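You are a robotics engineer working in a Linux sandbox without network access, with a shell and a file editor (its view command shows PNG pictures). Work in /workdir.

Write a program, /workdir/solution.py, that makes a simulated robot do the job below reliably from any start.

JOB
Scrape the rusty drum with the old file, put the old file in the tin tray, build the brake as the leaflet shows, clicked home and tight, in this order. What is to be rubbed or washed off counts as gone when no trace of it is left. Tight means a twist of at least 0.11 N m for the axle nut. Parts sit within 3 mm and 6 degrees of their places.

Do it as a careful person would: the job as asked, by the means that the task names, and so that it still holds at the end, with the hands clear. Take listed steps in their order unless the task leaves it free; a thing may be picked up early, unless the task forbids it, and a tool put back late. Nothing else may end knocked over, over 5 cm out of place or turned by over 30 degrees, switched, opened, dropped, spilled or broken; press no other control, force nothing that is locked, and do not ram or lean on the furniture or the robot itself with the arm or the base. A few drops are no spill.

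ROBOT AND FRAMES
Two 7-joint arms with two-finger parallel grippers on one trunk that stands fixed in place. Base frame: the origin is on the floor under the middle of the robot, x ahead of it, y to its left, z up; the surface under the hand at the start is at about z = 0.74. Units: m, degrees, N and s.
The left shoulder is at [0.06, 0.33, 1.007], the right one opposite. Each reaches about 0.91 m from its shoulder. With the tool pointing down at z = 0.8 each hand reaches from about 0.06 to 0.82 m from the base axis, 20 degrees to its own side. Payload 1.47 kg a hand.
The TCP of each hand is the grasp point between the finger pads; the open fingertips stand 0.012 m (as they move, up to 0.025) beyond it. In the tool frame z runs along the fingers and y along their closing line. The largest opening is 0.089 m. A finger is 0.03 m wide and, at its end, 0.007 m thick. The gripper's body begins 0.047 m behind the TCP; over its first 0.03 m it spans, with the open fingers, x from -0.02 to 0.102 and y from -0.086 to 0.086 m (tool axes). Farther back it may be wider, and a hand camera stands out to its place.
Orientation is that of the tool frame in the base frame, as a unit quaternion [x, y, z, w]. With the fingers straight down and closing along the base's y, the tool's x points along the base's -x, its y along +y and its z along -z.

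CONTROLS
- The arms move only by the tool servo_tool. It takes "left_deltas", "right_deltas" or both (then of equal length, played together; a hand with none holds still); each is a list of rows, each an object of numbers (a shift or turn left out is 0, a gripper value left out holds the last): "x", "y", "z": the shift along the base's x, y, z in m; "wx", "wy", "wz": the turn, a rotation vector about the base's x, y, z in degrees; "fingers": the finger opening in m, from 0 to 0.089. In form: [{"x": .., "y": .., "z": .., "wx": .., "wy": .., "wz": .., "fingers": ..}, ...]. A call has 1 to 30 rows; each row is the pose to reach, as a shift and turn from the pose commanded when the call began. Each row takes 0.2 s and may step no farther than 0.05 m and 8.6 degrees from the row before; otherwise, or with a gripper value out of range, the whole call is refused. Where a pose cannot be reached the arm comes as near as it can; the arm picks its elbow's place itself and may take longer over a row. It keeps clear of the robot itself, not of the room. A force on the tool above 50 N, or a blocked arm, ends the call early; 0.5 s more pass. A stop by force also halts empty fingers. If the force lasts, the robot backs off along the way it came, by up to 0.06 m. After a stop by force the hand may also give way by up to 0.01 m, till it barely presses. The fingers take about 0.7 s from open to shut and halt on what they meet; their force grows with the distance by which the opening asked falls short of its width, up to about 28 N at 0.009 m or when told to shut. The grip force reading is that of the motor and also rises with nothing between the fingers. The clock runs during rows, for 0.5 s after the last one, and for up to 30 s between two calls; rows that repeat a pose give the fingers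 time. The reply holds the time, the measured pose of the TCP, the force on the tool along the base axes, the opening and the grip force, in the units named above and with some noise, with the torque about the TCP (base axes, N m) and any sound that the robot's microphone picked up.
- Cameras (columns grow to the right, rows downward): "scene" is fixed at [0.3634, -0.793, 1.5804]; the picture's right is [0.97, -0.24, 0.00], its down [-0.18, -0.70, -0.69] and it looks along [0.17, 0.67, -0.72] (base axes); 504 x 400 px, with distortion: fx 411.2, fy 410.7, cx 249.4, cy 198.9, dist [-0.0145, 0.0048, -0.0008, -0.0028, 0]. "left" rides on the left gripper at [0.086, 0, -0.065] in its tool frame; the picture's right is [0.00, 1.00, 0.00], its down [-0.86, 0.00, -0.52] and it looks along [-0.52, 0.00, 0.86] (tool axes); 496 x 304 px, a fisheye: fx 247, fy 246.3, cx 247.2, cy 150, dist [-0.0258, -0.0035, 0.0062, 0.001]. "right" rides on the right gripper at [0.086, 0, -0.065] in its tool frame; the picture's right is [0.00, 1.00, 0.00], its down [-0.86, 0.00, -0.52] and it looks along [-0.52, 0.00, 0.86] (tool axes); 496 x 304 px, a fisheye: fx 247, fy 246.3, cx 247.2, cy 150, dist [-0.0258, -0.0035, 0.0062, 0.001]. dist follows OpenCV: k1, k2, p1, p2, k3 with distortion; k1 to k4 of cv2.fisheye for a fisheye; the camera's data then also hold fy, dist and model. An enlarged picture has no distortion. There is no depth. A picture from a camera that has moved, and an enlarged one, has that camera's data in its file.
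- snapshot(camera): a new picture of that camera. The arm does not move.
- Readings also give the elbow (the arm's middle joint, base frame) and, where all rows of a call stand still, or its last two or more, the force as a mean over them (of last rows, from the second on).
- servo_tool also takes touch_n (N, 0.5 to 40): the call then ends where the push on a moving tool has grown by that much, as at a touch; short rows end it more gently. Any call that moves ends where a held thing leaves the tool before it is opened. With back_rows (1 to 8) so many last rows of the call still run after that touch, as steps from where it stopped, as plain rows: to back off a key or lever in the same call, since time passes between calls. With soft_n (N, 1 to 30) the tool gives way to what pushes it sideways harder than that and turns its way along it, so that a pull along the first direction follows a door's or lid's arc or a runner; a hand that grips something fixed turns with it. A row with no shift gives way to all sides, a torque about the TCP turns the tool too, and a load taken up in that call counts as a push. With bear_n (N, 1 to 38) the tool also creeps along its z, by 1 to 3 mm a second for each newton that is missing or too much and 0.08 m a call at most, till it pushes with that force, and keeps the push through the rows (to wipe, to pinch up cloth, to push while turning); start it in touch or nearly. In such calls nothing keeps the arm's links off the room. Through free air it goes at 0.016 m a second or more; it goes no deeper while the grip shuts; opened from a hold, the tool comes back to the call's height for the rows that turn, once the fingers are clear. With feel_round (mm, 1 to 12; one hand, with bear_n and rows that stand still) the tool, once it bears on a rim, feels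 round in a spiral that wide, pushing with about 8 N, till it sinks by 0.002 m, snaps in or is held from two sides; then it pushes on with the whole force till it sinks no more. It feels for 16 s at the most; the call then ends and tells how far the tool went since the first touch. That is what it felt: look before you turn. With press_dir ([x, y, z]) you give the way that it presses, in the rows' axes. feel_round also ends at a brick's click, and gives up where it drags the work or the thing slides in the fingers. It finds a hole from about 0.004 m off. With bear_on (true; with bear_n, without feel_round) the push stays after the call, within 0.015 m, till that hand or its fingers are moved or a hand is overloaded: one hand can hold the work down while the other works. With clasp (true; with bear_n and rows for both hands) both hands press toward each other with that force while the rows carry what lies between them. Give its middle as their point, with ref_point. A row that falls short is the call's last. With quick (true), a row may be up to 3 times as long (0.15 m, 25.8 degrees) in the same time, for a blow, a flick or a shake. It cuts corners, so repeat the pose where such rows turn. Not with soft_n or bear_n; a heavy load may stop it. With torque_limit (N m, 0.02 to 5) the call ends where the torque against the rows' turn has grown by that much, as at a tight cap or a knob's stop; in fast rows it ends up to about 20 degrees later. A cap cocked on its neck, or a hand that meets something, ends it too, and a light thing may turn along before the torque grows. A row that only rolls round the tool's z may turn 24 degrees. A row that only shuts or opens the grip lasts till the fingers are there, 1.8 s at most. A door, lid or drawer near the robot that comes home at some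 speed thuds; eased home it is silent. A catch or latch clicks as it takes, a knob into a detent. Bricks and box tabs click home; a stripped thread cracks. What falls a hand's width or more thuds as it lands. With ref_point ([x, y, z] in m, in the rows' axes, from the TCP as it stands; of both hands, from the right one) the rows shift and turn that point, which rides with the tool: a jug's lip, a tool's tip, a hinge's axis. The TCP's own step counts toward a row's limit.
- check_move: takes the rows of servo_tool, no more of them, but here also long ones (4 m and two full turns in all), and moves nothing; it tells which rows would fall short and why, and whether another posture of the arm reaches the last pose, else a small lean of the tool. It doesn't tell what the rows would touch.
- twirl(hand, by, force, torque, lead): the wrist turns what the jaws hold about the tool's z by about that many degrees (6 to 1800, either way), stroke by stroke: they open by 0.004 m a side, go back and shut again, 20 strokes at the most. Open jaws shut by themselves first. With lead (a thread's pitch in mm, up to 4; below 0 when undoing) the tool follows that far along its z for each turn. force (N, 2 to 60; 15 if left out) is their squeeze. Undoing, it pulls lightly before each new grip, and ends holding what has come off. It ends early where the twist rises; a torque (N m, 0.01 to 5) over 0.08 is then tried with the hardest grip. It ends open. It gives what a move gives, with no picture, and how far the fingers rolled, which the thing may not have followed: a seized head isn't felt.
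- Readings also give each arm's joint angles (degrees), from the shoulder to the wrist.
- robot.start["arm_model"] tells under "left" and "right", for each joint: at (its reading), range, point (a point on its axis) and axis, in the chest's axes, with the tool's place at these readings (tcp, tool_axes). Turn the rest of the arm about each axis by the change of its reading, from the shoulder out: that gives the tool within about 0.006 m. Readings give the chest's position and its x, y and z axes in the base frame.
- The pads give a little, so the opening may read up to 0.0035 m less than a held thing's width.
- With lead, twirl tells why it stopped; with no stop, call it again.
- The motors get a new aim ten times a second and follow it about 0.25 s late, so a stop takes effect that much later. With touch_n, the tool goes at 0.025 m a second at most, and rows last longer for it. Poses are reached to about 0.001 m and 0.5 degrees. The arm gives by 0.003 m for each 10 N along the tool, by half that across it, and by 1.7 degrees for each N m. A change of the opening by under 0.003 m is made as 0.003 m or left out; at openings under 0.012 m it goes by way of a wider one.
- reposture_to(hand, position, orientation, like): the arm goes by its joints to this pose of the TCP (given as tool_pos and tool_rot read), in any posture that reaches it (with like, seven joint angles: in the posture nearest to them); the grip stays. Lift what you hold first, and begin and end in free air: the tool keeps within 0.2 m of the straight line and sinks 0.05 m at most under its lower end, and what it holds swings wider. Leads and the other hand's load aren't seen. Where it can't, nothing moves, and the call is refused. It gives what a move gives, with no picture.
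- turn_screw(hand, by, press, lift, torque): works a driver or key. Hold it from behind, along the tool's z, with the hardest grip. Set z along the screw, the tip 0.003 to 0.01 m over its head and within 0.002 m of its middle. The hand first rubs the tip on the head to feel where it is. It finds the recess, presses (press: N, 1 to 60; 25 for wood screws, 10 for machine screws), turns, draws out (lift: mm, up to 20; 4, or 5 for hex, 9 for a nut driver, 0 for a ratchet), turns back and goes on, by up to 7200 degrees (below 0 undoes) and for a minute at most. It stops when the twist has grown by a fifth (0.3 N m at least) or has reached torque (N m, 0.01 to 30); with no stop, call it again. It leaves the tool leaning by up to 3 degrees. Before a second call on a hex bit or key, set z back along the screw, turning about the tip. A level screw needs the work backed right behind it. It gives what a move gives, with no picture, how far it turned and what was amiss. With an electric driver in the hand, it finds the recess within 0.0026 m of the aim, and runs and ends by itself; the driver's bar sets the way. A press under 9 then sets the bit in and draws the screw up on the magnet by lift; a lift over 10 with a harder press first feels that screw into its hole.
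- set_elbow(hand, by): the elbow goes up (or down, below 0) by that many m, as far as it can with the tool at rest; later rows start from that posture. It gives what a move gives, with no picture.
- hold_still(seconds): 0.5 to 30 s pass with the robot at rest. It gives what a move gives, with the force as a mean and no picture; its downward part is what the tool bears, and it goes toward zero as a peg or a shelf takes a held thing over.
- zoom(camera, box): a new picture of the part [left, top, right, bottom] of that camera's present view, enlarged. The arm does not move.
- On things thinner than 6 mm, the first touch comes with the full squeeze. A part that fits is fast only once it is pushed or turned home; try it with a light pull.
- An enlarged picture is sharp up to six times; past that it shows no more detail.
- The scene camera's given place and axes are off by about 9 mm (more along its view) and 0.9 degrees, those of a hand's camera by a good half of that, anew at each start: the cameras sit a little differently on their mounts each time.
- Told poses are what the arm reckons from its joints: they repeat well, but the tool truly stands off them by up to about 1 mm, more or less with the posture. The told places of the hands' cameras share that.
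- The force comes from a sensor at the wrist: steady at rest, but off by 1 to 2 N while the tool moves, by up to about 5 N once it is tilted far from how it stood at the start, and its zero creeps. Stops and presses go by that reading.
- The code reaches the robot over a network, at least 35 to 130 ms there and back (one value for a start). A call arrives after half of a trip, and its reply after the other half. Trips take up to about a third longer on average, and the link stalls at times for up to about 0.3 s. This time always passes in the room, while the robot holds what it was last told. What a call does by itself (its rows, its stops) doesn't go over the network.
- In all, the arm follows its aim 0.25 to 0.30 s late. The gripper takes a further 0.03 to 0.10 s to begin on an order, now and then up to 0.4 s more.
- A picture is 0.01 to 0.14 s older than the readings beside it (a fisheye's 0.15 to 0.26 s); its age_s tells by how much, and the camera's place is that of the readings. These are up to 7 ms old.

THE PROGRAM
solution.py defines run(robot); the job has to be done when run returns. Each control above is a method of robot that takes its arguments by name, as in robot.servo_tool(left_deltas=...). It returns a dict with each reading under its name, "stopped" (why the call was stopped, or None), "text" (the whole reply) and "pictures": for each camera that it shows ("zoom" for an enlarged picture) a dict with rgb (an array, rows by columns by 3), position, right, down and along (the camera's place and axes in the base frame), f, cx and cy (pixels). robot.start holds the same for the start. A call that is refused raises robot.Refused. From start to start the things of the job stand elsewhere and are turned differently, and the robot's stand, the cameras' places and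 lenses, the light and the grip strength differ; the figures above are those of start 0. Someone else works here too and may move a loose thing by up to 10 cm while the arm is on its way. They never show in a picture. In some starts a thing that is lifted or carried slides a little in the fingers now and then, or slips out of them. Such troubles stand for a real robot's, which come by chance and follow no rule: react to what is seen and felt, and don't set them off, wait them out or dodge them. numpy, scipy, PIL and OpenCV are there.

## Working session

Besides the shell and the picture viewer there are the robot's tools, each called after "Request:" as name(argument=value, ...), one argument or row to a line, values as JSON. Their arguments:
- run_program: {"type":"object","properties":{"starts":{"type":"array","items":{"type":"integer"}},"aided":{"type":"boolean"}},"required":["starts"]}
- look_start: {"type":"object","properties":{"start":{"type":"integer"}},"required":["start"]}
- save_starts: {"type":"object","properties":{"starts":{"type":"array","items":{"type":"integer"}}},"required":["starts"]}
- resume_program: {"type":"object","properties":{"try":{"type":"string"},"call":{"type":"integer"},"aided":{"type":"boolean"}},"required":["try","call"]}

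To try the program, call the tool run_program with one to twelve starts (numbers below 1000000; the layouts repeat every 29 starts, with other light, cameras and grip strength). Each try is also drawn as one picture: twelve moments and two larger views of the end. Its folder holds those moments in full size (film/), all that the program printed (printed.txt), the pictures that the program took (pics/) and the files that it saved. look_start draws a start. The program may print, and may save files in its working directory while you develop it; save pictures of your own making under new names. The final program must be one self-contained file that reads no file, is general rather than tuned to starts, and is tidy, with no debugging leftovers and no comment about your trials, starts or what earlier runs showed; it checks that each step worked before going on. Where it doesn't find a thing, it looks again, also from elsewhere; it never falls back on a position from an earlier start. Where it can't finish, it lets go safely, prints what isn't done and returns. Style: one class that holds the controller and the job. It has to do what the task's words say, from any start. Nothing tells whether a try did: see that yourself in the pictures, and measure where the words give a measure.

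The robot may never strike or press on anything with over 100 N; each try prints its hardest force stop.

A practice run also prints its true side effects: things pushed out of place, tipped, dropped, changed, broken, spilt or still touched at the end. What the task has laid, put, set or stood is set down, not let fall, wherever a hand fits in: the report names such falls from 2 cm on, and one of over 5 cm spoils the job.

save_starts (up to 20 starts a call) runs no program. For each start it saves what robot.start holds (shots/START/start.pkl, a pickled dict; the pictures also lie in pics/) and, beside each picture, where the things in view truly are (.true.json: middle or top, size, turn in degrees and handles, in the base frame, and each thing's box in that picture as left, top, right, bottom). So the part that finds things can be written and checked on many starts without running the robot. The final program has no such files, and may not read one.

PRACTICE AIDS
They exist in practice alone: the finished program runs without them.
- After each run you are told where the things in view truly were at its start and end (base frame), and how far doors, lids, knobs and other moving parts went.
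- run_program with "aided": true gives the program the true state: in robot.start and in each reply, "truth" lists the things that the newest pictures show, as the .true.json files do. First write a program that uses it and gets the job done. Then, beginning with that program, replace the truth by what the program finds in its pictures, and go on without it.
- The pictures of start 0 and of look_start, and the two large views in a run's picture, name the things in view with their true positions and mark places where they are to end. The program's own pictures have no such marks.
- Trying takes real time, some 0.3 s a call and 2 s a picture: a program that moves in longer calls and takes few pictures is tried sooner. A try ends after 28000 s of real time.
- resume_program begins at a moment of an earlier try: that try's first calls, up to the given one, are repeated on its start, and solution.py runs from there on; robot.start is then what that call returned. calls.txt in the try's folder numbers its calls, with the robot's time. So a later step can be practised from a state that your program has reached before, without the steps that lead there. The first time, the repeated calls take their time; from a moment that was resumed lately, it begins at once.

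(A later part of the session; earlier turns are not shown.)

```bash
cd /workdir && cat src/70_brake.py && cat src/50_robot.py
```

```text
    # ------------------------------------------------------------ building the brake

    def ease(self, hand, tool, free, enough):
        """Works a round part down to this tool pose by twisting it to and fro, for as long as it sinks."""
        last = np.inf
        while enough < (short := (self.tool(hand) - tool)[2, 3]) < last - 1:
            start, last = placed(tool, self.tool(hand)[:3, 3]), short
            twists = [turn(a * Z, apply(start, self.load[hand]["held"][:3, 3])) @ start for a in (4, -4) * 6 + (0,)]
            self.follow({hand: between(self.aim[hand], start) + twists}, bear_n=7, press_dir=[0, 0, -1])
            self.unload(hand, free)

    def approach(self, hand, goal, height):
        """Lowers the load toward its place till it touches; gives the tool's pose at the place and the force in free air."""
        thing = self.load[hand]
        off = (self.tool(hand) @ thing["held"] - goal)[:3, 3]
        if norm(off[:2]) > 3 or off[2] > height - 5:
            self.travel(hand, lifted(goal @ inv(thing["held"]), height + 8))
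            self.check_load(hand)
            self.align(hand, lifted(goal @ inv(thing["held"]), height))
        self.rest()
        tool, free = goal @ inv(thing["held"]), self.force(hand)
        self.move(hand, lifted(tool, -3), touch_n=3)
        return tool, free

    def seat(self, hand, goal, height):
        """Brings the load down onto its place from this height, presses it and lets go; tells whether it went in."""
        thing, clicks = self.load[hand], self.clicks
        (tool, free), enough = self.approach(hand, goal, height), 3 if thing["kind"] in SNAPS else 1.8

        def short():
            return (self.tool(hand) - tool)[2, 3]

        for radius in (0, 2, 3.5):
            if radius and short() > enough:
                self.press(hand, 10, 0.4, short() > 8, feel_round=radius)
            if thing["kind"] in ROUND:
                self.ease(hand, tool, free, enough)
            if not radius:
                self.press(hand, 6, upright=short() > 8)
        seated = -4 < short() < enough and norm((self.tool(hand) - tool)[:2, 3]) < 6
        if seated and thing["kind"] in SNAPS:
            self.press(hand, 14)
        pressed = self.clicks
        self.unload(hand, free)
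        if not seated and not self.move(hand, lifted(self.tool(hand), height + 10 - short()), 15, touch_n=10):
            return False
        self.let_go(hand)
        self.rise(hand, max(height, 30) + 10)
        if not seated:
            raise Surprise("the " + thing["kind"] + " is stuck on its way")
        thing.update(pose=goal, doubtful=False, snapped=thing["kind"] in SNAPS and clicks + 1 == pressed == self.clicks)
        return True

    def put_finger(self, thing, point):
        """Sets shut fingertips on a point of a thing; gives the hand and the force that it felt in free air."""
        points, options = self.obstacles(thing), []
        for hand, arm in self.arm.items():
            outward, angles = heading(point - arm["shoulder"]), grid(np.arange(-21, 22, 7), np.arange(-150, 151, 15))
            tools = np.array([placed(turn(tilt * compass(outward - 90)) @ downward(outward + yaw), point)
                              @ shift(0, 0, -fingertip(0)) for tilt, yaw in angles])
            paths, costs = np.stack([lifted(tools, 30), tools], 1), np.abs(angles[:, 0]) / 4 + 10 * np.abs(tools[:, 2, 0])
            options += [(cost, hand, tools[i]) for cost, i in islice(self.easiest(hand, paths, costs, hand_boxes(0), points), 1)]
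        if not options:
            raise Trouble("the " + thing["kind"] + " cannot be reached")
        _, hand, tool = min(options, key=lambda option: option[0])
        self.park(OTHER[hand])
        self.fingers(hand, 0)
        self.travel(hand, lifted(tool, 10))
        self.align(hand, lifted(tool, 10))
        free = self.force(hand)
        self.move(hand, lifted(tool, -3), touch_n=3)
        return hand, free

    def poke(self, thing, goal):
        """Pushes on a part with the fingertips, harder and harder; tells whether that made it snap."""
        top = apply(goal, self.shapes[thing["kind"]]["skin"])[:, 2].max()
        hand, free = self.put_finger(thing, np.r_[goal[:2, 3], top + 1.4])
        clicks = self.clicks
        for force in (8, 20, 30):
            if self.clicks == clicks:
                self.press(hand, force)
        if self.clicks == clicks:
            self.follow({hand: [shift(depth * self.sink(hand)) @ self.aim[hand] for depth in range(1, 7)]}, touch_n=10)
            self.rest()
        pressed = self.clicks
        self.unload(hand, free)
        self.rise(hand, 20)
        return clicks + 1 == pressed == self.clicks

    def retake(self, thing):
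        """Shuts a hand on a part where it sits in the brake, without pushing it; gives the hand and the force in free air."""
        kind, points = thing["kind"], self.obstacles(thing)
        hand, _, grip, tools = min(((hand, *self.cheapest(kind, self.fittings(hand, kind, thing["pose"], points)))
                                    for hand in self.arm), key=lambda option: option[1])
        if grip is None:
            raise Trouble("the " + kind + " cannot be taken where it sits")
        free = self.take(hand, thing, grip, tools[0], 5)
        self.check_hold(hand)
        self.unload(hand, free)
        return hand, free

    def tug(self, thing):
        """Pulls lightly at a part; gives the hand that it came away with, or None if it is fast."""
        hand, free = self.retake(thing)
        clicks = self.clicks
        for _ in range(10):
            self.follow({hand: [shift(-0.5 * self.sink(hand)) @ self.aim[hand]] * 3})
            if (free - self.force(hand))[2] > 3.5 and self.clicks == clicks:
                self.unload(hand, free)
                self.let_go(hand)
                self.rise(hand, 40)
                return None
        return hand

    def turn_over(self, hand, goal):
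        """Sets the tugged retainer back and fetches it the other way up; gives the hand and its pose at the goal."""
        thing = self.load[hand]
        self.move(hand, shift(5 * self.sink(hand)) @ self.tool(hand), touch_n=3)
        self.let_go(hand)
        self.rise(hand, 40)
        thing.update(pose=lifted(goal, -1) @ turn(180 * X), doubtful=True)
        return self.fetch("retainer", goal)

    def sits(self, thing, goal):
        """Whether a part, as last seen, lies at this goal."""
        middle, spins = self.shapes[thing["kind"]]["middle"], self.grasps(thing["kind"])["spins"]
        return norm(self.ball(thing)[0] - apply(goal, middle)) < 3.5 \
            and min(norm(twist(goal @ spin, thing["pose"])) for spin in spins) < 13

    def inspect(self, hand, thing):
        """Looks how a part lies that this hand has just let go."""
        pose, borne = self.glance(hand, thing, (1, 1, 1, 1, 1, 1))
        if borne is None or borne > 0.45:
            thing["pose"] = pose
        else:
            self.find_again(thing, 15, 0.55)

    def put_in(self, hand, goal, height):
        """Seats the hand's load and looks how it lies there, unless it was heard to snap."""
        thing = self.load[hand]
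        if not any(self.seat(hand, goal, height) for _ in range(2)):
            raise Surprise("the " + thing["kind"] + " does not go in")
        if not thing["snapped"]:
            self.inspect(hand, thing)
        return thing

    def mount_part(self, kind, place, height):
        """Brings a part to its place, unless one has dropped into it, and makes sure that it is home."""
        goal = self.plate @ place
        self.perches = [(kind, lifted(goal, above)) for above in range(0, height + 1, 22)]
        ready = [thing for thing in self.all(kind)
                 if not thing.get("fixed") and not thing.get("doubtful") and self.sits(thing, goal)]
        thing = ready[0] if ready else self.put_in(*self.fetch(kind, goal), height)
        for _ in range(4):
            if not self.sits(thing, goal):
                break
            if kind not in SNAPS or thing.get("snapped") or self.poke(thing, goal) or not (hand := self.tug(thing)):
                thing.update(pose=goal, fixed=True)
                return
            if kind == "retainer":
                thing = self.put_in(*self.turn_over(hand, goal), height)
            else:
                self.lift(hand)
                self.put_in(hand, min(goal @ self.grasps(kind)["spins"], key=lambda pose: norm(twist(pose, thing["pose"]))), height)
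        thing["doubtful"] = True
        self.find_again(thing, 15, 0.55)
        raise Surprise("the " + kind + " is not home")

    def mount_nut(self, place, height):
        """Sets the nut on the thread, unless it is on it already, and turns it till it is tight."""
        (nut,), goal = self.all("nut"), self.plate @ place
        self.perches = [("nut", lifted(goal, above)) for above in (0, 14)]
        off = (nut["pose"] - goal)[:3, 3]
        if norm(off[:2]) < 2.5 and -4 < off[2] < 20 and angle(nut["pose"][:3, 2], Z) < 12:
            nut["pose"] = frame(Z, nut["pose"][:3, 0], nut["pose"][:3, 3])
            hand, _ = self.retake(nut)
        else:
            hand, spun = self.fetch("nut", goal)
            self.approach(hand, spun, height)
        self.press(hand, 5)
        self.load[hand], nut["pose"] = None, goal
        level, lowest, tight = self.tool(hand)[2, 3] - 2, goal[2, 3] - 3 + fingertip(19), False
        for _ in range(10):
            stopped = self.call("twirl", hand=hand, by=600, force=15, torque=TIGHT, lead=THREAD) or ""
            self.aim[hand], level = self.tool(hand), min(level, self.tool(hand)[2, 3]) - 4 * (self.width(hand) < 25)
            tight = "torque" in stopped and self.width(hand) > 25
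            self.fingers(hand, 31)
            if tight or self.tool(hand)[2, 3] < lowest - 2:
                break
            self.align(hand, frame(-Z, self.aim[hand][:3, 0], np.r_[goal[:2, 3], max(level, lowest)]))
        self.rise(hand, 40)
        self.inspect(hand, nut)
        if not tight or norm((nut["pose"] - goal)[:3, 3]) > 3.5:
            raise Surprise("the nut is not tight in its place")
        nut.update(pose=goal, fixed=True)

    def recover(self):
        """Empties the hands after a surprise, but for the file, and looks at everything anew."""
        self.rest(1)
        for hand, thing in self.load.items():
            self.aim[hand] = self.tool(hand)
            if thing is not None and not self.holds(hand):
                self.load[hand] = None
                self.forget(thing)
            if self.load[hand] is None:
                self.fingers(hand, opened(self.width(hand)))
            if self.above(self.aim[hand], self.bulk(hand)) < 120:
                self.rise(hand, 50)
        for hand, thing in self.load.items():
            if thing is not None and (hand, thing["kind"]) != ("right", "file"):
                self.park(OTHER[hand])
                self.put_aside(hand)
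        self.survey()

    def attempt(self, step, *arguments):
        """Does a step; when it goes wrong, looks at everything anew and tries again."""
        self.blocked = []
        for tries in range(9):
            try:
                if tries:
                    self.recover()
                return step(*arguments)
            except self.troubles as trouble:
                print("Looking again:", trouble)
        raise Trouble("it went wrong too often")

    def do_job(self):
        """Does the steps in their order; where one cannot be done, lets go and tells what is left."""
        steps = [("finding the things", self.survey), ("scraping the drum", self.scrape_drum),
                 ("putting the file in the tray", self.stow_file), ("turning the drum over", self.turn_drum)]
        special = dict(drum=self.mount_drum, nut=self.mount_nut)
        steps += [("fitting the " + kind, special.get(kind, partial(self.mount_part, kind)), *more) for kind, *more in STEPS]
        try:
            self.find_plate()
            while steps:
                self.attempt(*steps[0][1:])
                steps.pop(0)
            print("Done.")
        except self.troubles as trouble:
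            print("Stopped, because", trouble)
            print("Not done:", ", ".join(step[0] for step in steps))
        self.wind_up()

    def wind_up(self):
        """Sets down whatever the hands still hold, and takes them out of the way."""
        with suppress(*self.troubles):
            if any(file is self.load["right"] for file in self.all("file")):
                self.stow_file()
        for hand in sorted(self.arm, key=lambda hand: self.load[hand] is None):
            with suppress(*self.troubles):
                if self.load[hand] is not None:
                    self.put_aside(hand)
            with suppress(*self.troubles):
                self.park(hand)


class Trouble(Exception):
    """A step did not work."""


class Surprise(Trouble):
    """Things are not as they were thought to be."""


class BrakeJob:
    """Controller for both arms, and the job."""

    def __init__(self, robot):
        self.robot, self.state = robot, robot.start
        self.troubles = Trouble, robot.Refused, ValueError
        chest = frame(self.state["chest axes"][2], self.state["chest axes"][0],
                      1000 * np.array(self.state["chest position"]))
        self.arm = {hand: make_arm(robot.start["arm_model"][hand], chest) for hand in ("left", "right")}
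        self.lens = {hand: robot.start["pictures"][hand] for hand in self.arm}
        self.mount = dict.fromkeys(self.arm, MOUNT)
        self.load = dict.fromkeys(self.arm)
        self.shapes = make_shapes()
        self.grasps = cache(lambda kind: make_grasps(kind, self.shapes[kind]))
        self.bias = {hand: np.zeros(3) for hand in self.arm}
        self.aim = {hand: self.tool(hand) for hand in self.arm}
        self.things, self.plate, self.board, self.table = [], None, None, 740.0
        self.clicks, self.rusty, self.perches, self.blocked = 0, list(SECTORS), [], []

    # ------------------------------------------------------------ readings

    def tool(self, hand):
        pose = shift(1000 * np.array(self.state[hand + "_tool_pos"]) + self.bias[hand])
        pose[:3, :3] = Rotation.from_quat(self.state[hand + "_tool_rot"]).as_matrix()
        return pose

    def width(self, hand):
        return 1000 * self.state[hand + "_grip_width"]

    def force(self, hand):
        return np.array(self.state[hand + "_contact_force"])

    def joints(self, hand):
        return np.array(self.state[hand + "_joint angles"])

    def call(self, control, **arguments):
        """Runs a control that gives readings; tells why it stopped, if it did."""
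        self.state = getattr(self.robot, control)(**arguments)
        stopped, sounds = self.state["stopped"], self.state["text"].partition("heard:")[2].partition("\n")[0]
        self.clicks += "snap" in sounds or "click" in sounds
        if stopped and "left the tool" in stopped:
< truncated lines 306-342 >
...the hand met something on its way")
            if norm((self.tool(hand) - goal)[:3, 3]) < 0.3 and norm(twist(self.tool(hand), goal)) < 0.3:
                return

    def rise(self, hand, height, step=20, way=Z, **options):
        return self.follow({hand: between(self.aim[hand], shift(height * way) @ self.aim[hand], step)}, **options)

    def fingers(self, hand, opening):
        return self.follow({hand: [self.aim[hand]]}, opening)

    def sink(self, hand):
        """The way to aim so as to push straight down: it leans toward the shoulder, since the arm gives away from it."""
        return unit(0.23 * unit((self.arm[hand]["shoulder"] - self.tool(hand)[:3, 3]) * [1, 1, 0]) - Z)

    def press(self, hand, force, seconds=1.6, upright=False, **options):
        """Pushes down with this force; what has far to sink is pushed upright."""
        return self.follow({hand: [self.aim[hand]] * round(seconds / 0.2)}, bear_n=force,
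                           press_dir=(-Z if upright else self.sink(hand)).tolist(), **options)

    def unload(self, hand, free):
        """Gives way till the hand feels what it felt in free air."""
        for _ in range(3):
            if norm(push := self.force(hand) - free) < 2:
                return
            self.follow({hand: [shift(push * [0.12, 0.12, 0] - 0.33 * push[2] * self.sink(hand)) @ self.aim[hand]] * 3})

    def ground(self, points):
        """Height of the table, or of the parts board, under each point."""
        height = np.full(points.shape[:-1], self.table)
        if self.board is not None:
            height[(np.abs(apply(inv(self.board), points)[..., :2]) < BOARD[:2] / 2).all(-1)] += BOARD[2]
        return height

    def skin(self, thing):
        """Surface points of a thing."""
        return apply(thing["pose"], self.shapes[thing["kind"]]["skin"])

    def obstacles(self, *but):
        """Surface points of all that is known to stand about."""
        for hand, thing in self.load.items():
            if thing is not None:
                thing["pose"] = self.tool(hand) @ thing["held"]
        return np.vstack([self.skin(thing) for thing in self.things if not any(thing is other for other in but)])

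    def surroundings(self, hand):
        """All that this hand and its load have to keep clear of."""
        other = OTHER[hand]
        return np.vstack([self.obstacles(self.load[hand]), apply(self.tool(other), hand_frame(round(self.width(other))))])

    def room(self, tool, boxes, points, limit=16, grace=0):
        """Free distance round boxes that ride with the tool."""
        corners = apply(tool, corners_of(boxes))
        points = points[points[:, 2] > corners[:, 2].min() - limit]
        return min((corners[:, 2] - self.ground(corners)).min() + grace,
                   box_distance(boxes, apply(inv(tool), points), limit))

    def above(self, tool, boxes):
        """Height of the boxes' lowest corner over the table."""
        return apply(tool, corners_of(boxes))[:, 2].min() - self.table

    def burden(self, hand):
        """The hand's load as boxes."""
        thing = self.load[hand]
        if thing is None:
            return np.zeros((0, 2, 3))
        skin = apply(thing["held"], self.shapes[thing["kind"]]["skin"])
        slices = np.array_split(skin[np.argsort(skin[:, np.ptp(skin, axis=0).argmax()])], 6)
        return np.array([[piece.min(0), piece.max(0)] for piece in slices])

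    def bulk(self, hand):
        """The hand and its load as boxes."""
        return np.concatenate([hand_boxes(round(self.width(hand))), self.burden(hand)])

    def effort(self, hand, tools):
        """How awkward poses are for the arm: more so if it has failed to get to a like one, and infinite if twice."""
        fails = sum((np.einsum("...ij,ij", tools[..., :3, :3], pose[:3, :3]) > 1 + 2 * np.cos(np.radians(40)))
                    & (norm(tools[..., :3, 3] - pose[:3, 3]) < 50) for one, pose in self.blocked if one == hand)
        return strain(self.arm[hand], tools) + np.where(fails > 1, np.inf, 6 * fails)

    def easiest(self, hand, paths, costs, boxes, points, margin=1.2):
        """Those of the paths (rows of tool poses) that are free and in reach, as (cost, index), the easiest first."""
        arm, paths = self.arm[hand], np.array(paths)
        costs = costs + self.effort(hand, paths).max(1)
        costs[(np.abs(np.diff(wrist_turn(arm, paths))) > 150).any(1)] = np.inf
        for i in np.argsort(costs)[:np.isfinite(costs).sum()]:
            if all(self.room(tool, boxes, points, margin + 1) > margin for tool in paths[i]) \
                    and all(posture(arm, tool) is not None for tool in paths[i]):
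                yield costs[i], i

    def choose(self, what, *arguments):
        """Index of the easiest path."""
        for _, index in self.easiest(*arguments):
            return index
        raise Trouble("there is no way to " + what)

    def raised(self, hand, pose, level, free):
        """A pose at least this high, with a free way to the given one, and its joint angles."""
        rise, inward = max(level - pose[2, 3], 0), unit((self.arm[hand]["shoulder"] - pose[:3, 3]) * [1, 1, 0])
        back = pose[:3, 2] * [1, 1, 0] * rise / min(pose[2, 2], -0.5)
        for aside in (0 * X, 25 * inward, back, 50 * inward, 90 * inward, -50 * inward, -100 * inward)[:7 if rise else 1]:
            above = shift(aside + rise * Z) @ pose
            if (joints := posture(self.arm[hand], above, 6)) is not None and free(between(pose, above, 8)):
                return above, joints
        return None, None

    def swing(self, hand, pose, joints):
        """Goes by the joints to a pose, in about this posture."""
        stopped = self.call("reposture_to", hand=hand, position=((pose[:3, 3] - self.bias[hand]) / 1000).tolist(),
                            orientation=Rotation.from_matrix(pose[:3, :3]).as_quat().tolist(), like=joints.tolist())
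        self.aim[hand] = self.tool(hand)
        if stopped:
            raise Surprise("the hand was stopped on its way")

    def travel(self, hand, goal, detour=True):
        """Takes the hand to the goal: straight up, by its joints through free air, and straight down.

        The arm picks its own posture as it rises, so the way is checked again from there.
        """
        arm, start, boxes, points = self.arm[hand], self.tool(hand), self.bulk(hand), self.surroundings(hand)
        tight = min(self.room(pose, boxes, points) for pose in (start, goal))
        tight -= max(1, tight / 3)

        def free(poses):
            return all(self.room(pose, boxes, points) > tight for pose in poses)

        def airy(begin, end):
            steps = np.linspace(begin, end, 3 + int(np.abs(end - begin) @ [4, 4, 2, 3, 2, 2, 1] / 6))
            return all(self.room(pose, boxes, points, MARGIN + 1) > MARGIN and self.above(pose, boxes) > HEADROOM - 5
                       for pose in (forward(arm, joints)[0] for joints in steps))

        if norm(twist(start, goal)) < 12 and norm((goal - start)[:2, 3]) < 15 and free(between(start, goal, 8, 3)):
            return self.align(hand, goal, 45)
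        for tight, level in grid(np.unique([tight, min(tight, 0.7)])[::-1], self.table + LEVELS):
            up, begin = (start, self.joints(hand)) if start[2, 3] >= level else self.raised(hand, start, level, free)
            down, end = self.raised(hand, goal, level, free)
            if up is None or down is None or not airy(begin, end):
                continue
            if up is not start:
                if self.move(hand, up):
                    raise Surprise("the hand was stopped as it rose")
                start, begin = self.tool(hand), self.joints(hand)
                if not airy(begin, end):
                    continue
            try:
                for joints in halts(arm, begin, end)[:-1]:
                    self.swing(hand, forward(arm, joints)[0], joints)
                self.swing(hand, down, end)
            except self.robot.Refused:
                start = self.tool(hand)
                continue
            if level > goal[2, 3] and self.move(hand, goal, 30):
                raise Surprise("the hand was stopped as it came down")
            return None
        if not detour:
            self.blocked.append((hand, goal))
            raise Trouble("there is no free way for the " + hand + " hand")
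        self.park(hand)
        return self.travel(hand, goal, False)

    def park(self, hand):
        side = np.sign(self.arm[hand]["shoulder"][1])
        home = placed(downward(20 * side), self.arm[hand]["shoulder"] + (280, 150 * side, 60))
        if norm((self.tool(hand) - home)[:3, 3]) > 20:
            self.travel(hand, home, False)

    # ------------------------------------------------------------ looking

    def picture(self, hand, centre, radius):
        """An enlarged view, from where the hand stands, of the ball with this centre and radius."""
        self.rest()
        lens, tool = self.lens[hand], self.tool(hand)
        ray = apply(inv(tool @ self.mount[hand]), centre)
        middle = np.radians(angle(ray, Z)) * lens["f"] * unit(ray[:2]) + (lens["cx"], lens["cy"])
        half = np.clip(lens["f"] * np.arctan(radius / norm(ray)), 30, 140)
        middle = np.clip(middle, half, np.array(lens["rgb"].shape[1::-1]) - half)
        shot = self.robot.zoom(camera=hand, box=np.r_[middle - half, middle + half].tolist())["pictures"]["zoom"]
        return dict(rgb=shot["rgb"], pose=tool @ self.mount[hand], f=shot["f"], c=np.array([shot["cx"], shot["cy"]]),
                    tool=tool, fingers=hand_boxes(round(self.width(hand)))[:8], hand=hand)

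    def viewpoints(self, hand, centre, distance, radius, count, apart, side, clear):
        """Hand poses from which the camera sees a place from about this side, so many degrees apart.

        The line of sight to a small place stays this clear of higher things.
        """
        arm, points, boxes = self.arm[hand], self.surroundings(hand), self.bulk(hand)
        spot = MOUNT[:3, 3] + distance * turn(-np.clip(55 * radius / distance, 17, 30) * Y)[:3, 2]
        outward = heading(centre - arm["shoulder"])
        tools = np.array([placed(downward(outward + yaw, pitch, roll), centre) @ shift(-spot) for yaw, pitch, roll
                          in grid(np.arange(-135, 136, 45), (-12, 2, 17, 32, 47, 60), (-22, 0, 22))])
        eyes = unit(tools[:, :3] @ MOUNT[:, 3] - centre)
        cost = 0.5 * self.effort(hand, tools) + (angle(eyes, side) / (0.8 * apart)) ** 2
        if radius < 90:
            aside = points[(points[:, 2] > centre[2] + 25) & (norm(points - centre) < distance)] - centre
            gaps = np.array([norm(np.cross(aside, eye)).min(initial=18) for eye in eyes])
            cost += np.where(gaps < clear, np.inf, 2 * (18 - gaps))
        chosen, last = [], self.tool(hand)
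        while len(chosen) < count:
            order = cost + np.array([norm(twist(last, tool)) for tool in tools]) / 250
            for i in np.argsort(order)[:np.isfinite(order).sum()]:
                if self.above(tools[i], boxes) > HEADROOM and self.room(tools[i], boxes, points, MARGIN + 4) > MARGIN + 3 \
                        and posture(arm, tools[i]) is not None:
                    break
                cost[i] = np.inf
            else:
                break
            chosen.append(last := tools[i])
            alike = np.maximum(1 - angle(eyes, eyes[i]) / apart, 0)
            cost += np.where(alike > 0.7, np.inf, 12 * alike ** 2)
        return chosen

    def views(self, centre, radius, count=2, apart=48, hand=None, side=Z):
        """Views of the ball with this centre and radius, by the given hand or else by the nearer one."""
        eye = centre + side * [400, 400, 0]
        hand = hand or min(self.arm, key=lambda one: norm(self.arm[one]["shoulder"] - eye) + 60 * (one == "right"))
        self.park(OTHER[hand])
        if radius > 90 and self.load[hand] is None and self.width(hand) < WIDE - 3:
            self.fingers(hand, WIDE)
        found, distance = [], np.interp(radius, (70, 115, 250), (165, 250, 440))
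        distance = max(distance, 2 * self.burden(hand)[..., 2].max(initial=0))
        for farther, clear in (1, 9), (1.3, 9), (1.7, 9), (1, 0), (1.3, 0), (1.6, 0), (2, 0):
            if len(tools := self.viewpoints(hand, centre, farther * distance, radius, count, apart, side, clear)) == count:
                break
        for tool in tools:
            self.travel(hand, tool)
            found.append(self.picture(hand, centre, radius))
        return found

    def screened(self, views, thing):
        """The views, each knowing which other things may hide this one."""
        centre, radius = self.ball(thing)
        screens = [(self.shapes[other["kind"]], other["pose"]) for other in self.things
                   if other["kind"] != "board" and not any(other is one for one in (thing, *self.load.values()))
                   and norm(self.ball(other)[0] - centre) < self.ball(other)[1] + radius + 30]
        loads = {hand: self.burden(hand)[:0 if load is thing else None] for hand, load in self.load.items()}
        return [dict(view, screens=screens, fingers=np.concatenate([view["fingers"], loads[view["hand"]]])) for view in views]

    def ball(self, thing):
        """Centre and radius of a ball round the thing."""
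        shape = self.shapes[thing["kind"]]
        return apply(thing["pose"], shape["middle"]), shape["size"]

    def glance(self, hand, thing, limits, axes=np.eye(4), span=3, swings=(0, 0, 0)):
        """One look at a thing from where the hand stands: its pose and support, which is None if too little shows.

        It is sought within the span, and within the swings about the axes;
        limits tell how far off it is likely to be along and about these axes.
        """
        shape, pose, (centre, radius) = self.shapes[thing["kind"]], thing["pose"], self.ball(thing)
        (view,) = self.screened([self.picture(hand, centre, min(radius, 100) + 9 + span)], thing)
        shown = showing(shape, pose, view)
        if len(shown) < 20:
            return pose, None
        slack = max(1, span / 9)
        spans = [span if limit >= 1 else round(limit) for limit in limits[:3]]
        shifts = grid(*(np.unique(spaced(-each, each, slack)) for each in spans)) @ axes[:3, :3].T
        spins = grid(*(np.unique(spaced(-swing, swing, 150 / radius)) for swing in swings)) @ axes[:3, :3].T
        start = search(shape, [turn(spin, axes[:3, 3]) @ pose for spin in spins], shifts, [view], slack, 1, shown)[0]
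        axes = placed(axes, centre)
        step = settle(lambda s: [(view, carried(nudged(axes, s) @ inv(axes) @ pose, shown))],
                      np.r_[apply(inv(axes) @ start, shape["middle"]), twist(pose, start) @ axes[:3, :3]], limits,
                      (2, 1.3, 0.9, 0.6, 0.35, 0.2))
        pose = nudged(axes, step) @ inv(axes) @ pose
        return pose, support(view, carried(pose, shown)).mean()
```

```bash
cd /workdir && cat src/55_survey.py && cat src/20_shapes.py && nproc && tail -30 runs/058_start161/printed.txt && tail -30 runs/058_start173/printed.txt
```

```text
    # ------------------------------------------------------------ finding things

    def all(self, kind):
        return [thing for thing in self.things if thing["kind"] == kind]

    def forget(self, thing):
        self.things = [other for other in self.things if other is not thing]

    def missing(self):
        return [kind for kind, (count, _) in STOCK.items() for _ in range(count - len(self.all(kind)))]

    def on_bench(self, x, y, height=0):
        """Pose at this place on the table, in the axes of the plate."""
        return self.plate @ shift(x, y, height - 60)

    def find_plate(self):
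        """Finds the backing plate, and by it how the cameras truly sit and how the two arms agree."""
        shape, starts = self.shapes["plate"], [pinhole(self.lens[hand], self.tool(hand)) for hand in self.arm]
        places = grid(spaced(-200, 200, 4), spaced(-250, 250, 4), (-20, 0, 20))
        self.plate = search(shape, [shift(600, 0, self.table + 60)], places, starts, 6, 1)[0]
        self.things = [dict(kind="plate", pose=self.plate, fixed=True)]
        sheet = locate(self.shapes["leaflet"], self.on_bench(270, -30), starts, (100, 190), 18)[0]
        self.things.append(dict(kind="leaflet", pose=sheet))
        seen = {}
        for hand in self.arm:
            for count in (4, 6):
                views = self.views(self.plate[:3, 3] + 20 * Z, 115, count, hand=hand)
                self.mount[hand], seen[hand], borne = hand_eye(shape, self.plate, views, MOUNT)
                if borne > 0.7:
                    break
            else:
                raise Trouble("the backing plate was not found")
        self.bias["right"] = (seen["left"] - seen["right"])[:3, 3]
        self.aim["right"] = self.tool("right")
        self.plate = frame(Z, seen["left"][:3, 0] + seen["right"][:3, 0], seen["left"][:3, 3])
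        self.table = sheet[2, 3] = self.plate[2, 3] - 60
        self.things[0]["pose"] = self.plate
        self.things.append(dict(kind="block", pose=self.on_bench(-196, -59), fixed=True))

    def spot(self, kind, pose, views, spans, swing):
        """The pose and support of a big thing near this pose; the drum's turn is told by its studs."""
        if not views:
            return pose, 0
        pose, borne = locate(self.shapes[kind], pose, views, spans, swing)
        if kind != "drum":
            return pose, borne
        turned = [pose @ turn(yaw * Z) for yaw in np.arange(-45, 45, 1.5)]
        pose = search(self.shapes["studs"], turned, np.zeros((1, 3)), views, 1.5, 1)[0]
        pose, shares = fit(self.shapes[kind], pose, views, STANDING)
        return pose, shares.mean()

    def find_big(self, views):
        """Finds the board, the leaflet, the drum and the tray, near their last places if they have any."""
        spot = self.on_bench(50, -320)
        for kind, poses, spans, swing in (("board", [self.on_bench(-20, 385)], (12, 12), 2),
                                          ("leaflet", [self.on_bench(270, -30)], (100, 190), 18),
                                          ("drum", [spot @ OPEN_UP, spot], (190, 210), 0),
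                                          ("tray", [self.on_bench(-160, -320) @ turn(90 * Z)], (130, 170), 45)):
            known = self.all(kind)
            if any(thing.get("fixed") for thing in known):
                continue
            for places, span, spin in ([thing["pose"] for thing in known], (16, 16), min(swing, 3)), (poses, spans, swing):
                pose, borne = max((self.spot(kind, pose, self.facing(views, dict(kind=kind, pose=pose), 0.3)[:6], span, spin)
                                   for pose in places), key=lambda found: found[1], default=(None, 0))
                if borne > 0.52 or kind == "board" and places:
                    self.things = [thing for thing in self.things if thing["kind"] != kind]
                    self.things.append(dict(kind=kind, pose=pose, fixed=kind == "board"))
                    break
        self.board = self.all("board")[0]["pose"]

    def facing(self, views, thing, share):
        """Those views that show at least this share of a thing, nearest first."""
        skin = self.shapes[thing["kind"]]["skin"]
        points = apply(thing["pose"], skin[::len(skin) // 60 + 1])
        return sorted((view for view in views if in_sight(view, points).mean() > share),
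                      key=lambda view: norm(view["pose"][:3, 3] - points.mean(0)))

    def examine(self, thing, span=8, least=0.62):
        """Looks closely at a thing that is thought to lie at about its pose; tells whether it is there."""
        centre, radius = self.ball(thing)
        views = self.screened(self.views(centre, max(42, radius + 14)), thing)
        if len(views) < 2:
            return False
        pose, borne = recognise(thing["kind"], self.shapes[thing["kind"]], centre, views, span, thing["pose"])
        skin = apply(pose, self.shapes[thing["kind"]]["skin"])
        if borne < least or skin[:, 2].min() < self.ground(skin).min() - 2.5 \
                or len(self.facing(views, dict(thing, pose=pose), 0.25)) < 2:
            return False
        upset = thing["kind"] == "retainer" and pose[2, 2] < 0.7 and angle(pose[:3, 2], thing["pose"][:3, 2]) > 120
        thing["pose"] = pose @ turn(180 * upset * X)
        return True

    def find_again(self, thing, *limits):
        """Makes sure of where a thing lies, and forgets it if it is not about there."""
        if not self.examine(thing, *limits):
            self.forget(thing)
            raise Surprise("the " + thing["kind"] + " is not where it was")

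    def examine_big(self, kind, radius, swing):
        """Makes sure of where the drum or the tray stands."""
        (thing,) = self.all(kind)
        views = self.screened(self.views(self.ball(thing)[0], radius, 2, 30, "right"), thing)
        pose, borne = self.spot(kind, thing["pose"], views, (30, 30), swing)
        if borne < 0.45:
            raise Surprise("the " + kind + " is not where it was")
        thing["pose"] = pose
        return thing

    def adopt(self, thing, *limits):
        """Adds a thing to the known ones if it is truly there, and is none of them."""
        if self.examine(thing, *limits) and all(norm(self.ball(thing)[0] - self.ball(other)[0]) > 5 for other in self.things):
            self.things.append(thing)
        return self.things[-1] is thing

    def find_parts(self, views, skipped, rim, least):
        """Guesses from colours where the missing things lie, and makes sure of each from close by.

        Within the rim's radius they are sought on the plate, outside it on the bench.
        """
        axes = [np.arange(low, high, CELL) for low, high in BENCH.T]
        spots, size = apply(self.plate, grid(*axes, [0])), tuple(map(len, axes))
        on_plate, points = norm((spots - self.plate[:3, 3])[:, :2]) < rim, self.obstacles(*self.all("board"), *self.all("block"))
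        deck, fields = self.plate[2, 3] + 48 * any(drum.get("fixed") for drum in self.all("drum")), {}
        spots[:, 2] = np.where(on_plate, deck, self.ground(spots)) + 5
        for where, level in ((~on_plate, 0), (on_plate, deck + 2)):
            for look, values in colour_map(spots[where], views, points[points[:, 2] > level]).items():
                fields.setdefault(look, np.zeros(size, np.float32)).ravel()[where] = values

        def cells(thing):
            return (apply(inv(self.plate) @ thing["pose"], self.shapes[thing["kind"]]["skin"])[:, :2] - BENCH[0])[:, ::-1] / CELL

        free = np.ones(size, np.float32)
        for thing in skipped:
            cv2.fillConvexPoly(free, cv2.convexHull(cells(thing).astype(np.int32)), 0)
        for kind in self.missing():
            shape, untried = self.shapes[kind], free.copy()
            for _ in range(4):
                score, cell, pose = best_footprint(kind, shape, fields[STOCK[kind][1]] * untried)
                if score < 0.25:
                    break
                thing = dict(kind=kind, pose=placed(pose, spots[cell]) @ shift(-shape["middle"]))
                thing["pose"] = lifted(thing["pose"], spots[cell, 2] - 5 - self.span(thing)[0])
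                untried *= 1 - stamp(cells(thing), size, 2)
                if self.adopt(thing, max(8, shape["radius"] / 5), least):
                    free *= 1 - stamp(cells(thing), size, 2)
                    break

    def look_under(self, bearing, least):
        """Looks from low all round the plate for things that have rolled under its rim."""
        sides = [unit(Z + compass(bearing + more)) for more in (30, 90, 150, 210, 270, 330)]
        views = [view for side in sides for view in self.views(self.on_bench(0, 0)[:3, 3], 250, 1, 15, side=side)]
        self.find_parts(views, self.all("leaflet"), 75, least)

    def survey(self):
        """Looks over the bench, forgets what is no longer in its place and finds what is missing."""
        for aside, least in ((0, 0), 0.62), ((-40, -90), 0.62), ((40, 90), 0.55):
            views = [view for tile in TILES for view in self.views(self.on_bench(*np.add(tile, aside))[:3, 3], 250, 2, 30)]
            self.find_big(views)
            for thing in [thing for thing in self.things if thing["kind"] in STOCK and not thing.get("fixed")
                          and not any(thing is load for load in self.load.values())]:
                near = self.facing(self.screened(views, thing), thing, 0.7)[:3]
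                pose, shares = fit(self.shapes[thing["kind"]], thing["pose"], near, (0.5, 0.5, 0.5, 1, 1, 1))
                if near and shares.mean() < 0.55:
                    self.forget(thing)
            unlikely = self.all("tray") + [drum for drum in self.all("drum") if not drum.get("fixed")]
            self.find_parts(views, self.all("leaflet") + unlikely * (not any(aside)), 97, least)
            for kind, pose in self.perches:
                if kind in self.missing():
                    self.adopt(dict(kind=kind, pose=pose), 13, least)
            if self.missing():
                self.look_under(aside[0] / 2, least)
            if not self.missing() and self.all("drum") and self.all("tray"):
                return
        raise Trouble("not found: " + ", ".join(self.missing() + [kind for kind in ("drum", "tray") if not self.all(kind)]))



# ---------------------------------------------------------------- shapes
# A shape is a dict of lists: "solids" (inside tests), "edges" (point, tangent),
# "walls" (round faces, whose outline depends on the eye) and "skin" (surface points).


def ring(centre, radius, step, span=180):
    count = max(10, int(np.radians(2 * span) * radius / step))
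    out = compass((np.arange(count) + 0.5) * 2 * span / count - span)
    return dict(edges=[np.hstack([centre + radius * out, np.cross(Z, out)])])


def line(a, b, step):
    a, b = np.array(a, float), np.array(b, float)
    count = max(1, round(norm(b - a) / step))
    along = (np.arange(count)[:, None] + 0.5) / count
    return dict(edges=[np.hstack([a + (b - a) * along, np.tile(unit(b - a), (count, 1))])])


def join(*shapes):
    return {key: sum((s.get(key, []) for s in shapes), []) for key in ("solids", "edges", "walls", "skin")}


def moved(pose, shape):
    shape, back = join(shape), inv(pose)
    return dict(
        solids=[lambda p, inside=inside: inside(apply(back, p)) for inside in shape["solids"]],
        edges=[np.hstack([apply(pose, e[:, :3]), e[:, 3:] @ pose[:3, :3].T]) for e in shape["edges"]],
        walls=[(pose @ own, *rest) for own, *rest in shape["walls"]],
        skin=[apply(pose, s) for s in shape["skin"]])


def lathe(profile, step, span=180, creases=None):
    """Solid made by turning a closed (radius, height) profile about z, by span to either side."""
    corners = np.array(profile, float)
    low, cell = corners.min(0) - 0.3, 0.1
    section = np.zeros(((corners.max(0) + 0.4 - low) / cell).astype(int)[::-1], np.uint8)
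    cv2.fillPoly(section, [np.round((corners - low) / cell).astype(np.int32)], 1)

    def inside(p):
        col = np.clip((np.hypot(p[..., 0], p[..., 1]) - low[0]) / cell + 0.5, 0, section.shape[1] - 1)
        row = np.clip((p[..., 2] - low[1]) / cell + 0.5, 0, section.shape[0] - 1)
        hit = section[row.astype(int), col.astype(int)] > 0
        return hit if span == 180 else hit & (np.abs(heading(p)) < span)

    pieces = [dict(solids=[inside])]
    for i, (a, b) in enumerate(zip(corners, np.roll(corners, -1, 0))):
        if a[0] > 0 and (creases is None or i in creases):
            pieces.append(ring(a[1] * Z, a[0], step, span))
        if b[1] - a[1] > step / 2 and a[0] > 0:
            pieces.append(dict(walls=[(np.eye(4), a, b, span, round((b[1] - a[1]) / step + 0.01))]))
        if span < 180:
            pieces += [line(a[0] * out + a[1] * Z, b[0] * out + b[1] * Z, step)
                       for out in compass(np.array([-span, span]))]
        for along in spaced(0, norm(b - a), 3)[:-1]:
            radius, height = a + unit(b - a) * along
            pieces.append(dict(skin=[ring(height * Z, radius, 3, span)["edges"][0][:, :3]]))
    return join(*pieces)


def tube(inner, outer, bottom, top, step, **more):
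    return lathe([(inner, bottom), (outer, bottom), (outer, top), (inner, top)], step, **more)


def rod(a, b, radius, step, **more):
    a, b = np.array(a, float), np.array(b, float)
    return moved(frame(b - a, origin=a), tube(0, radius, 0, norm(b - a), step, **more))


def block(low, high, step):
    low, high = np.array(low, float), np.array(high, float)
    corners = grid(*zip(low, high))
    points = grid(*(spaced(a, b, max(3, step / 2)) for a, b in zip(low, high)))
    return join(dict(solids=[lambda p: ((p > low) & (p < high)).all(-1)],
                     skin=[points[((points == low) | (points == high)).any(1)]]),
                *(line(a, b, step) for a in corners for b in corners
                  if (a != b).sum() == 1 and (b >= a).all()))


def loop(x, y, height, step):
    """The edges of a level rectangle that reaches x and y to either side."""
    corners = np.array([(x, y, height), (-x, y, height), (-x, -y, height), (x, -y, height)])
    edges = [line(a, b, step)["edges"][0] for a, b in zip(corners, np.roll(corners, 1, 0))]
    return dict(edges=edges, skin=[edge[:, :3] for edge in edges])


def blind(shape):
    """The shape as an obstacle only."""
    return dict(solids=shape["solids"], skin=shape["skin"])


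def finished(*pieces):
    shape = join(*pieces)
    shape.update(edges=np.vstack([np.zeros((0, 6))] + shape["edges"]), skin=np.vstack(shape["skin"]))
    middle = shape["skin"].mean(0)
    shape.update(radius=norm(shape["skin"]).max(), middle=middle, size=norm(shape["skin"] - middle).max())
    return shape


def hidden(shape, points, eye):
    """Which points the shape hides from the eye (all in the shape's axes)."""
    far = shape["radius"] + min(norm(points).max(), 2 * shape["radius"])
    reach = np.geomspace(2.5, far + 2, int(24 + far / 5)) - 2
    ray = points[:, None] + unit(eye - points)[:, None] * reach[:, None]
    return np.any([inside(ray).any(1) for inside in shape["solids"]], 0)


def outline(shape, eye):
    """The edge samples (point, tangent) of a shape that show from the eye."""
    edges, lifts = [shape["edges"]], [0 * shape["edges"][:, :3]]
    for pose, a, b, span, count in shape["walls"]:
        own = apply(inv(pose), eye)
        slope = (b[0] - a[0]) / (b[1] - a[1])
        cosine = (a[0] + slope * (own[2] - a[1])) / max(np.hypot(*own[:2]), 1e-6)
        if abs(cosine) > 0.9:
            continue
        for side in wrap(heading(own) + np.degrees(np.arccos(cosine)) * np.array([-1, 1])):
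            if abs(side) <= span:
                out = compass(side)
                ends = apply(pose, [a[0] * out + a[1] * Z, b[0] * out + b[1] * Z])
                edges += line(*ends, norm(ends[1] - ends[0]) / count)["edges"]
                lifts.append(np.tile(0.3 * pose[:3, :3] @ out, (count, 1)))
    edges = np.vstack(edges)
    return edges[~hidden(shape, edges[:, :3] + np.vstack(lifts), eye)]


STUD = 54.5
BOARD = np.array([340.0, 210.0, 12.0])


def make_shapes():
    """The things of the job, in mm, each with z up as it sits in the finished brake."""
    both = (-1, 1)
    hexagon = 10.97 * compass(np.arange(7) * 60.0)
    boot = [(0, 18), (11, 18), (11, 20), (10.3, 22), (7.5, 22.5), (7, 25), (4, 25), (4, 27), (0, 27)]
    drum = join(lathe([(91.5, 0), (95, 0), (97.5, 5), (97.5, 10), (95, 10.5), (95, 42.5), (92, 45.5), (26, 45.5),
                       (26, 41.5), (89.5, 41.5), (89.5, 3)], 6, creases=[0, 1, 5, 6]),
                lathe([(26, 11), (26, 61), (23.5, 61.5), (23.5, 66.2), (22.8, 67), (21.4, 67), (20.2, 66), (20.2, 61),
                       (13.4, 61), (13.4, 21), (20.2, 21), (20.2, 12.5), (22, 11)], 3, creases=[0, 3, 5, 8, 9, 12]))
    stud = join(lathe([(0, 45.5), (4.8, 45.5), (4.8, 72), (4.1, 73), (0, 73)], 2, creases=[3]), ring(41 * Z, 6.5, 2))
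    studs = join(*(moved(shift(STUD * out), stud) for out in compass(np.arange(4) * 90.0)))
    return dict(
        drum=finished(drum, studs), studs=finished(blind(drum), studs),
        bearing=finished(lathe([(8.7, -5), (9.7, -6), (19, -6), (19.95, -5), (19.95, 5), (19, 6), (9.7, 6), (8.7, 5)], 2.5),
                         *(ring(6 * s * Z, r, 2.5) for s in both for r in (12, 17))),
        spacer=finished(lathe([(8.8, -19), (9.8, -20), (12, -20), (12, 20), (9.8, 20), (8.8, 19)], 2)),
        coil=finished(tube(3.8, 6.2, -6.2, 6.2, 1.2)),
        retainer=finished(lathe([(2.5, -3), (3.5, -4), (8, -4), (8, 4), (3.5, 4), (2.5, 3)], 1.2)),
        nut=finished(tube(6.2, 12.7, -6, -3.6, 1.8, creases=[0, 1, 2]), tube(6.2, 9.8, -3.6, 6, 1.8, creases=[3]),
                     *(line(a + z * Z, b + z * Z, 1.8) for a, b in zip(hexagon, hexagon[1:]) for z in (-3.6, 6)),
                     *(line(a - 3.6 * Z, a + 6 * Z, 1.8) for a in hexagon[1:])),
        cap=finished(lathe([(24.8, -18), (26.3, -18), (25.7, -14), (25.5, 13.9), (22, 18), (0, 18), (0, 16.6), (21, 16.6),
                            (24, 13.1)], 3, creases=[0, 1, 3, 4, 7, 8])),
        cylinder=finished(rod(-18 * Y, 18 * Y, 11, 2), block((-10, -13, -16), (10, 13, -8.5), 2),
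                          *(moved(frame(s * Y), lathe(boot, 2, creases=[7])) for s in both)),
        spring=finished(rod(-35 * Y, 35 * Y, 4.6, 3, creases=[]),
                        *(rod((0, 38 * s, -4), (0, 55.9 * s, -4), 0.9, 1.5, creases=[]) for s in both),
                        *(rod((0, 55 * s, -4), (0, 55 * s, -13.7), 0.9, 1, creases=[]) for s in both)),
        shoe=finished(tube(83, 85, 0, 30, 5, span=61), tube(85, 89, 0, 30, 5, span=52, creases=[1, 2]),
                      tube(57, 83, 13.2, 16.8, 5, span=61, creases=[0, 3]),
                      *(ring((x, y * s, 16.8), r, 1.5) for s in both for x, y, r in ((55, 40, 2.6), (40, 55, 3.5))),
                      ring((69, 0, 16.8), 2.6, 1.5)),
        plate=finished(lathe([(0, -4), (101.9, -4), (101.9, 7), (99.3, 7), (99.3, 0), (0, 0)], 9, creases=[1, 2, 3, 4]),
                       lathe([(0, 0), (16, 0), (16, 12), (8.4, 12), (8.4, 73.5), (5.9, 76.2), (5.9, 93), (5, 94),
                              (0, 94)], 2.5, creases=[1, 2, 5, 7]),
                       *(moved(shift(x, y * s, 0), lathe([(0, 0), (r, 0), (r, top - 0.6 * r), (0.43 * r, top), (0, top)],
                                                         2.5, creases=[3]))
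                         for s in both for x, y, r, top in ((0, 69, 2, 37), (-55, 40, 3, 27))),
                       blind(block((53, -16, 0), (79, 16, 3.5), 3)), blind(block((-75, -75, -59), (75, 75, -49), 6)),
                       *(blind(block((x - 7, y - 7, -49), (x + 7, y + 7, -42), 7)) for x, y in grid((-60, 60), (-60, 60)))),
        board=finished(loop(*BOARD[:2] / 2, BOARD[2], 3),
                       *(blind(block((x - 4, y - 10, 12), (x + 4, y + 10, 22), 3))
                         for x, y in grid((-135, -85), (-5, 45)))),
        block=finished(block((-30, -15, 0), (30, 15, 10), 4)),
        leaflet=finished(moved(turn(30 * Y), block((0, -210, 0), (1, 210, 297), 12)),
                         blind(block((50, -210, 0), (210, 210, 80), 24))),
        file=finished(moved(frame(X, Y), lathe([(0, -125), (7, -125), (12, -118), (12, -51), (9, -33), (8, -33), (8, -21),
                                                (0, -21)], 3, creases=[1, 5, 6])),
                      block((-5, -10, -2), (125, 10, 2), 5), blind(block((-21, -6, -2), (-5, 6, 2), 5))),
        tray=finished(loop(149, 44.5, 19, 6), loop(146.5, 42, 19, 6),
                      *(blind(block((x, y, 0), (x + 2 + 296 * long, y + 89 - 87 * long, 20), 6))
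                        for x, y, long in ((-149, -44.5, 0), (147, -44.5, 0), (-149, -44.5, 1), (-149, 42.5, 1)))),
    )
2
Looking again: the drum is not where it was
Looking again: a thing slipped out of the fingers
Looking again: the spring cannot be reached
Looking again: the spring cannot be reached
Looking again: the spring cannot be reached
Looking again: the spring cannot be reached
Looking again: the spring cannot be reached
Looking again: the spring cannot be reached
Looking again: the spring cannot be reached
Looking again: the spring cannot be reached
Stopped, because it went wrong too often
Not done: fitting the spring, fitting the spring, fitting the coil, fitting the coil, fitting the retainer, fitting the retainer, fitting the bearing, fitting the spacer, fitting the drum, fitting the bearing, fitting the nut, fitting the cap
Looking again: a thing slipped out of the fingers
Looking again: a thing slipped out of the fingers
Looking again: a thing slipped out of the fingers
Looking again: the retainer cannot be reached
Looking again: the retainer cannot be reached
Looking again: the retainer cannot be reached
Looking again: the retainer cannot be reached
Looking again: the retainer cannot be reached
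Looking again: the retainer cannot be reached
Looking again: the retainer cannot be reached
Looking again: the retainer cannot be reached
Stopped, because it went wrong too often
Not done: fitting the retainer, fitting the bearing, fitting the spacer, fitting the drum, fitting the bearing, fitting the nut, fitting the cap
```

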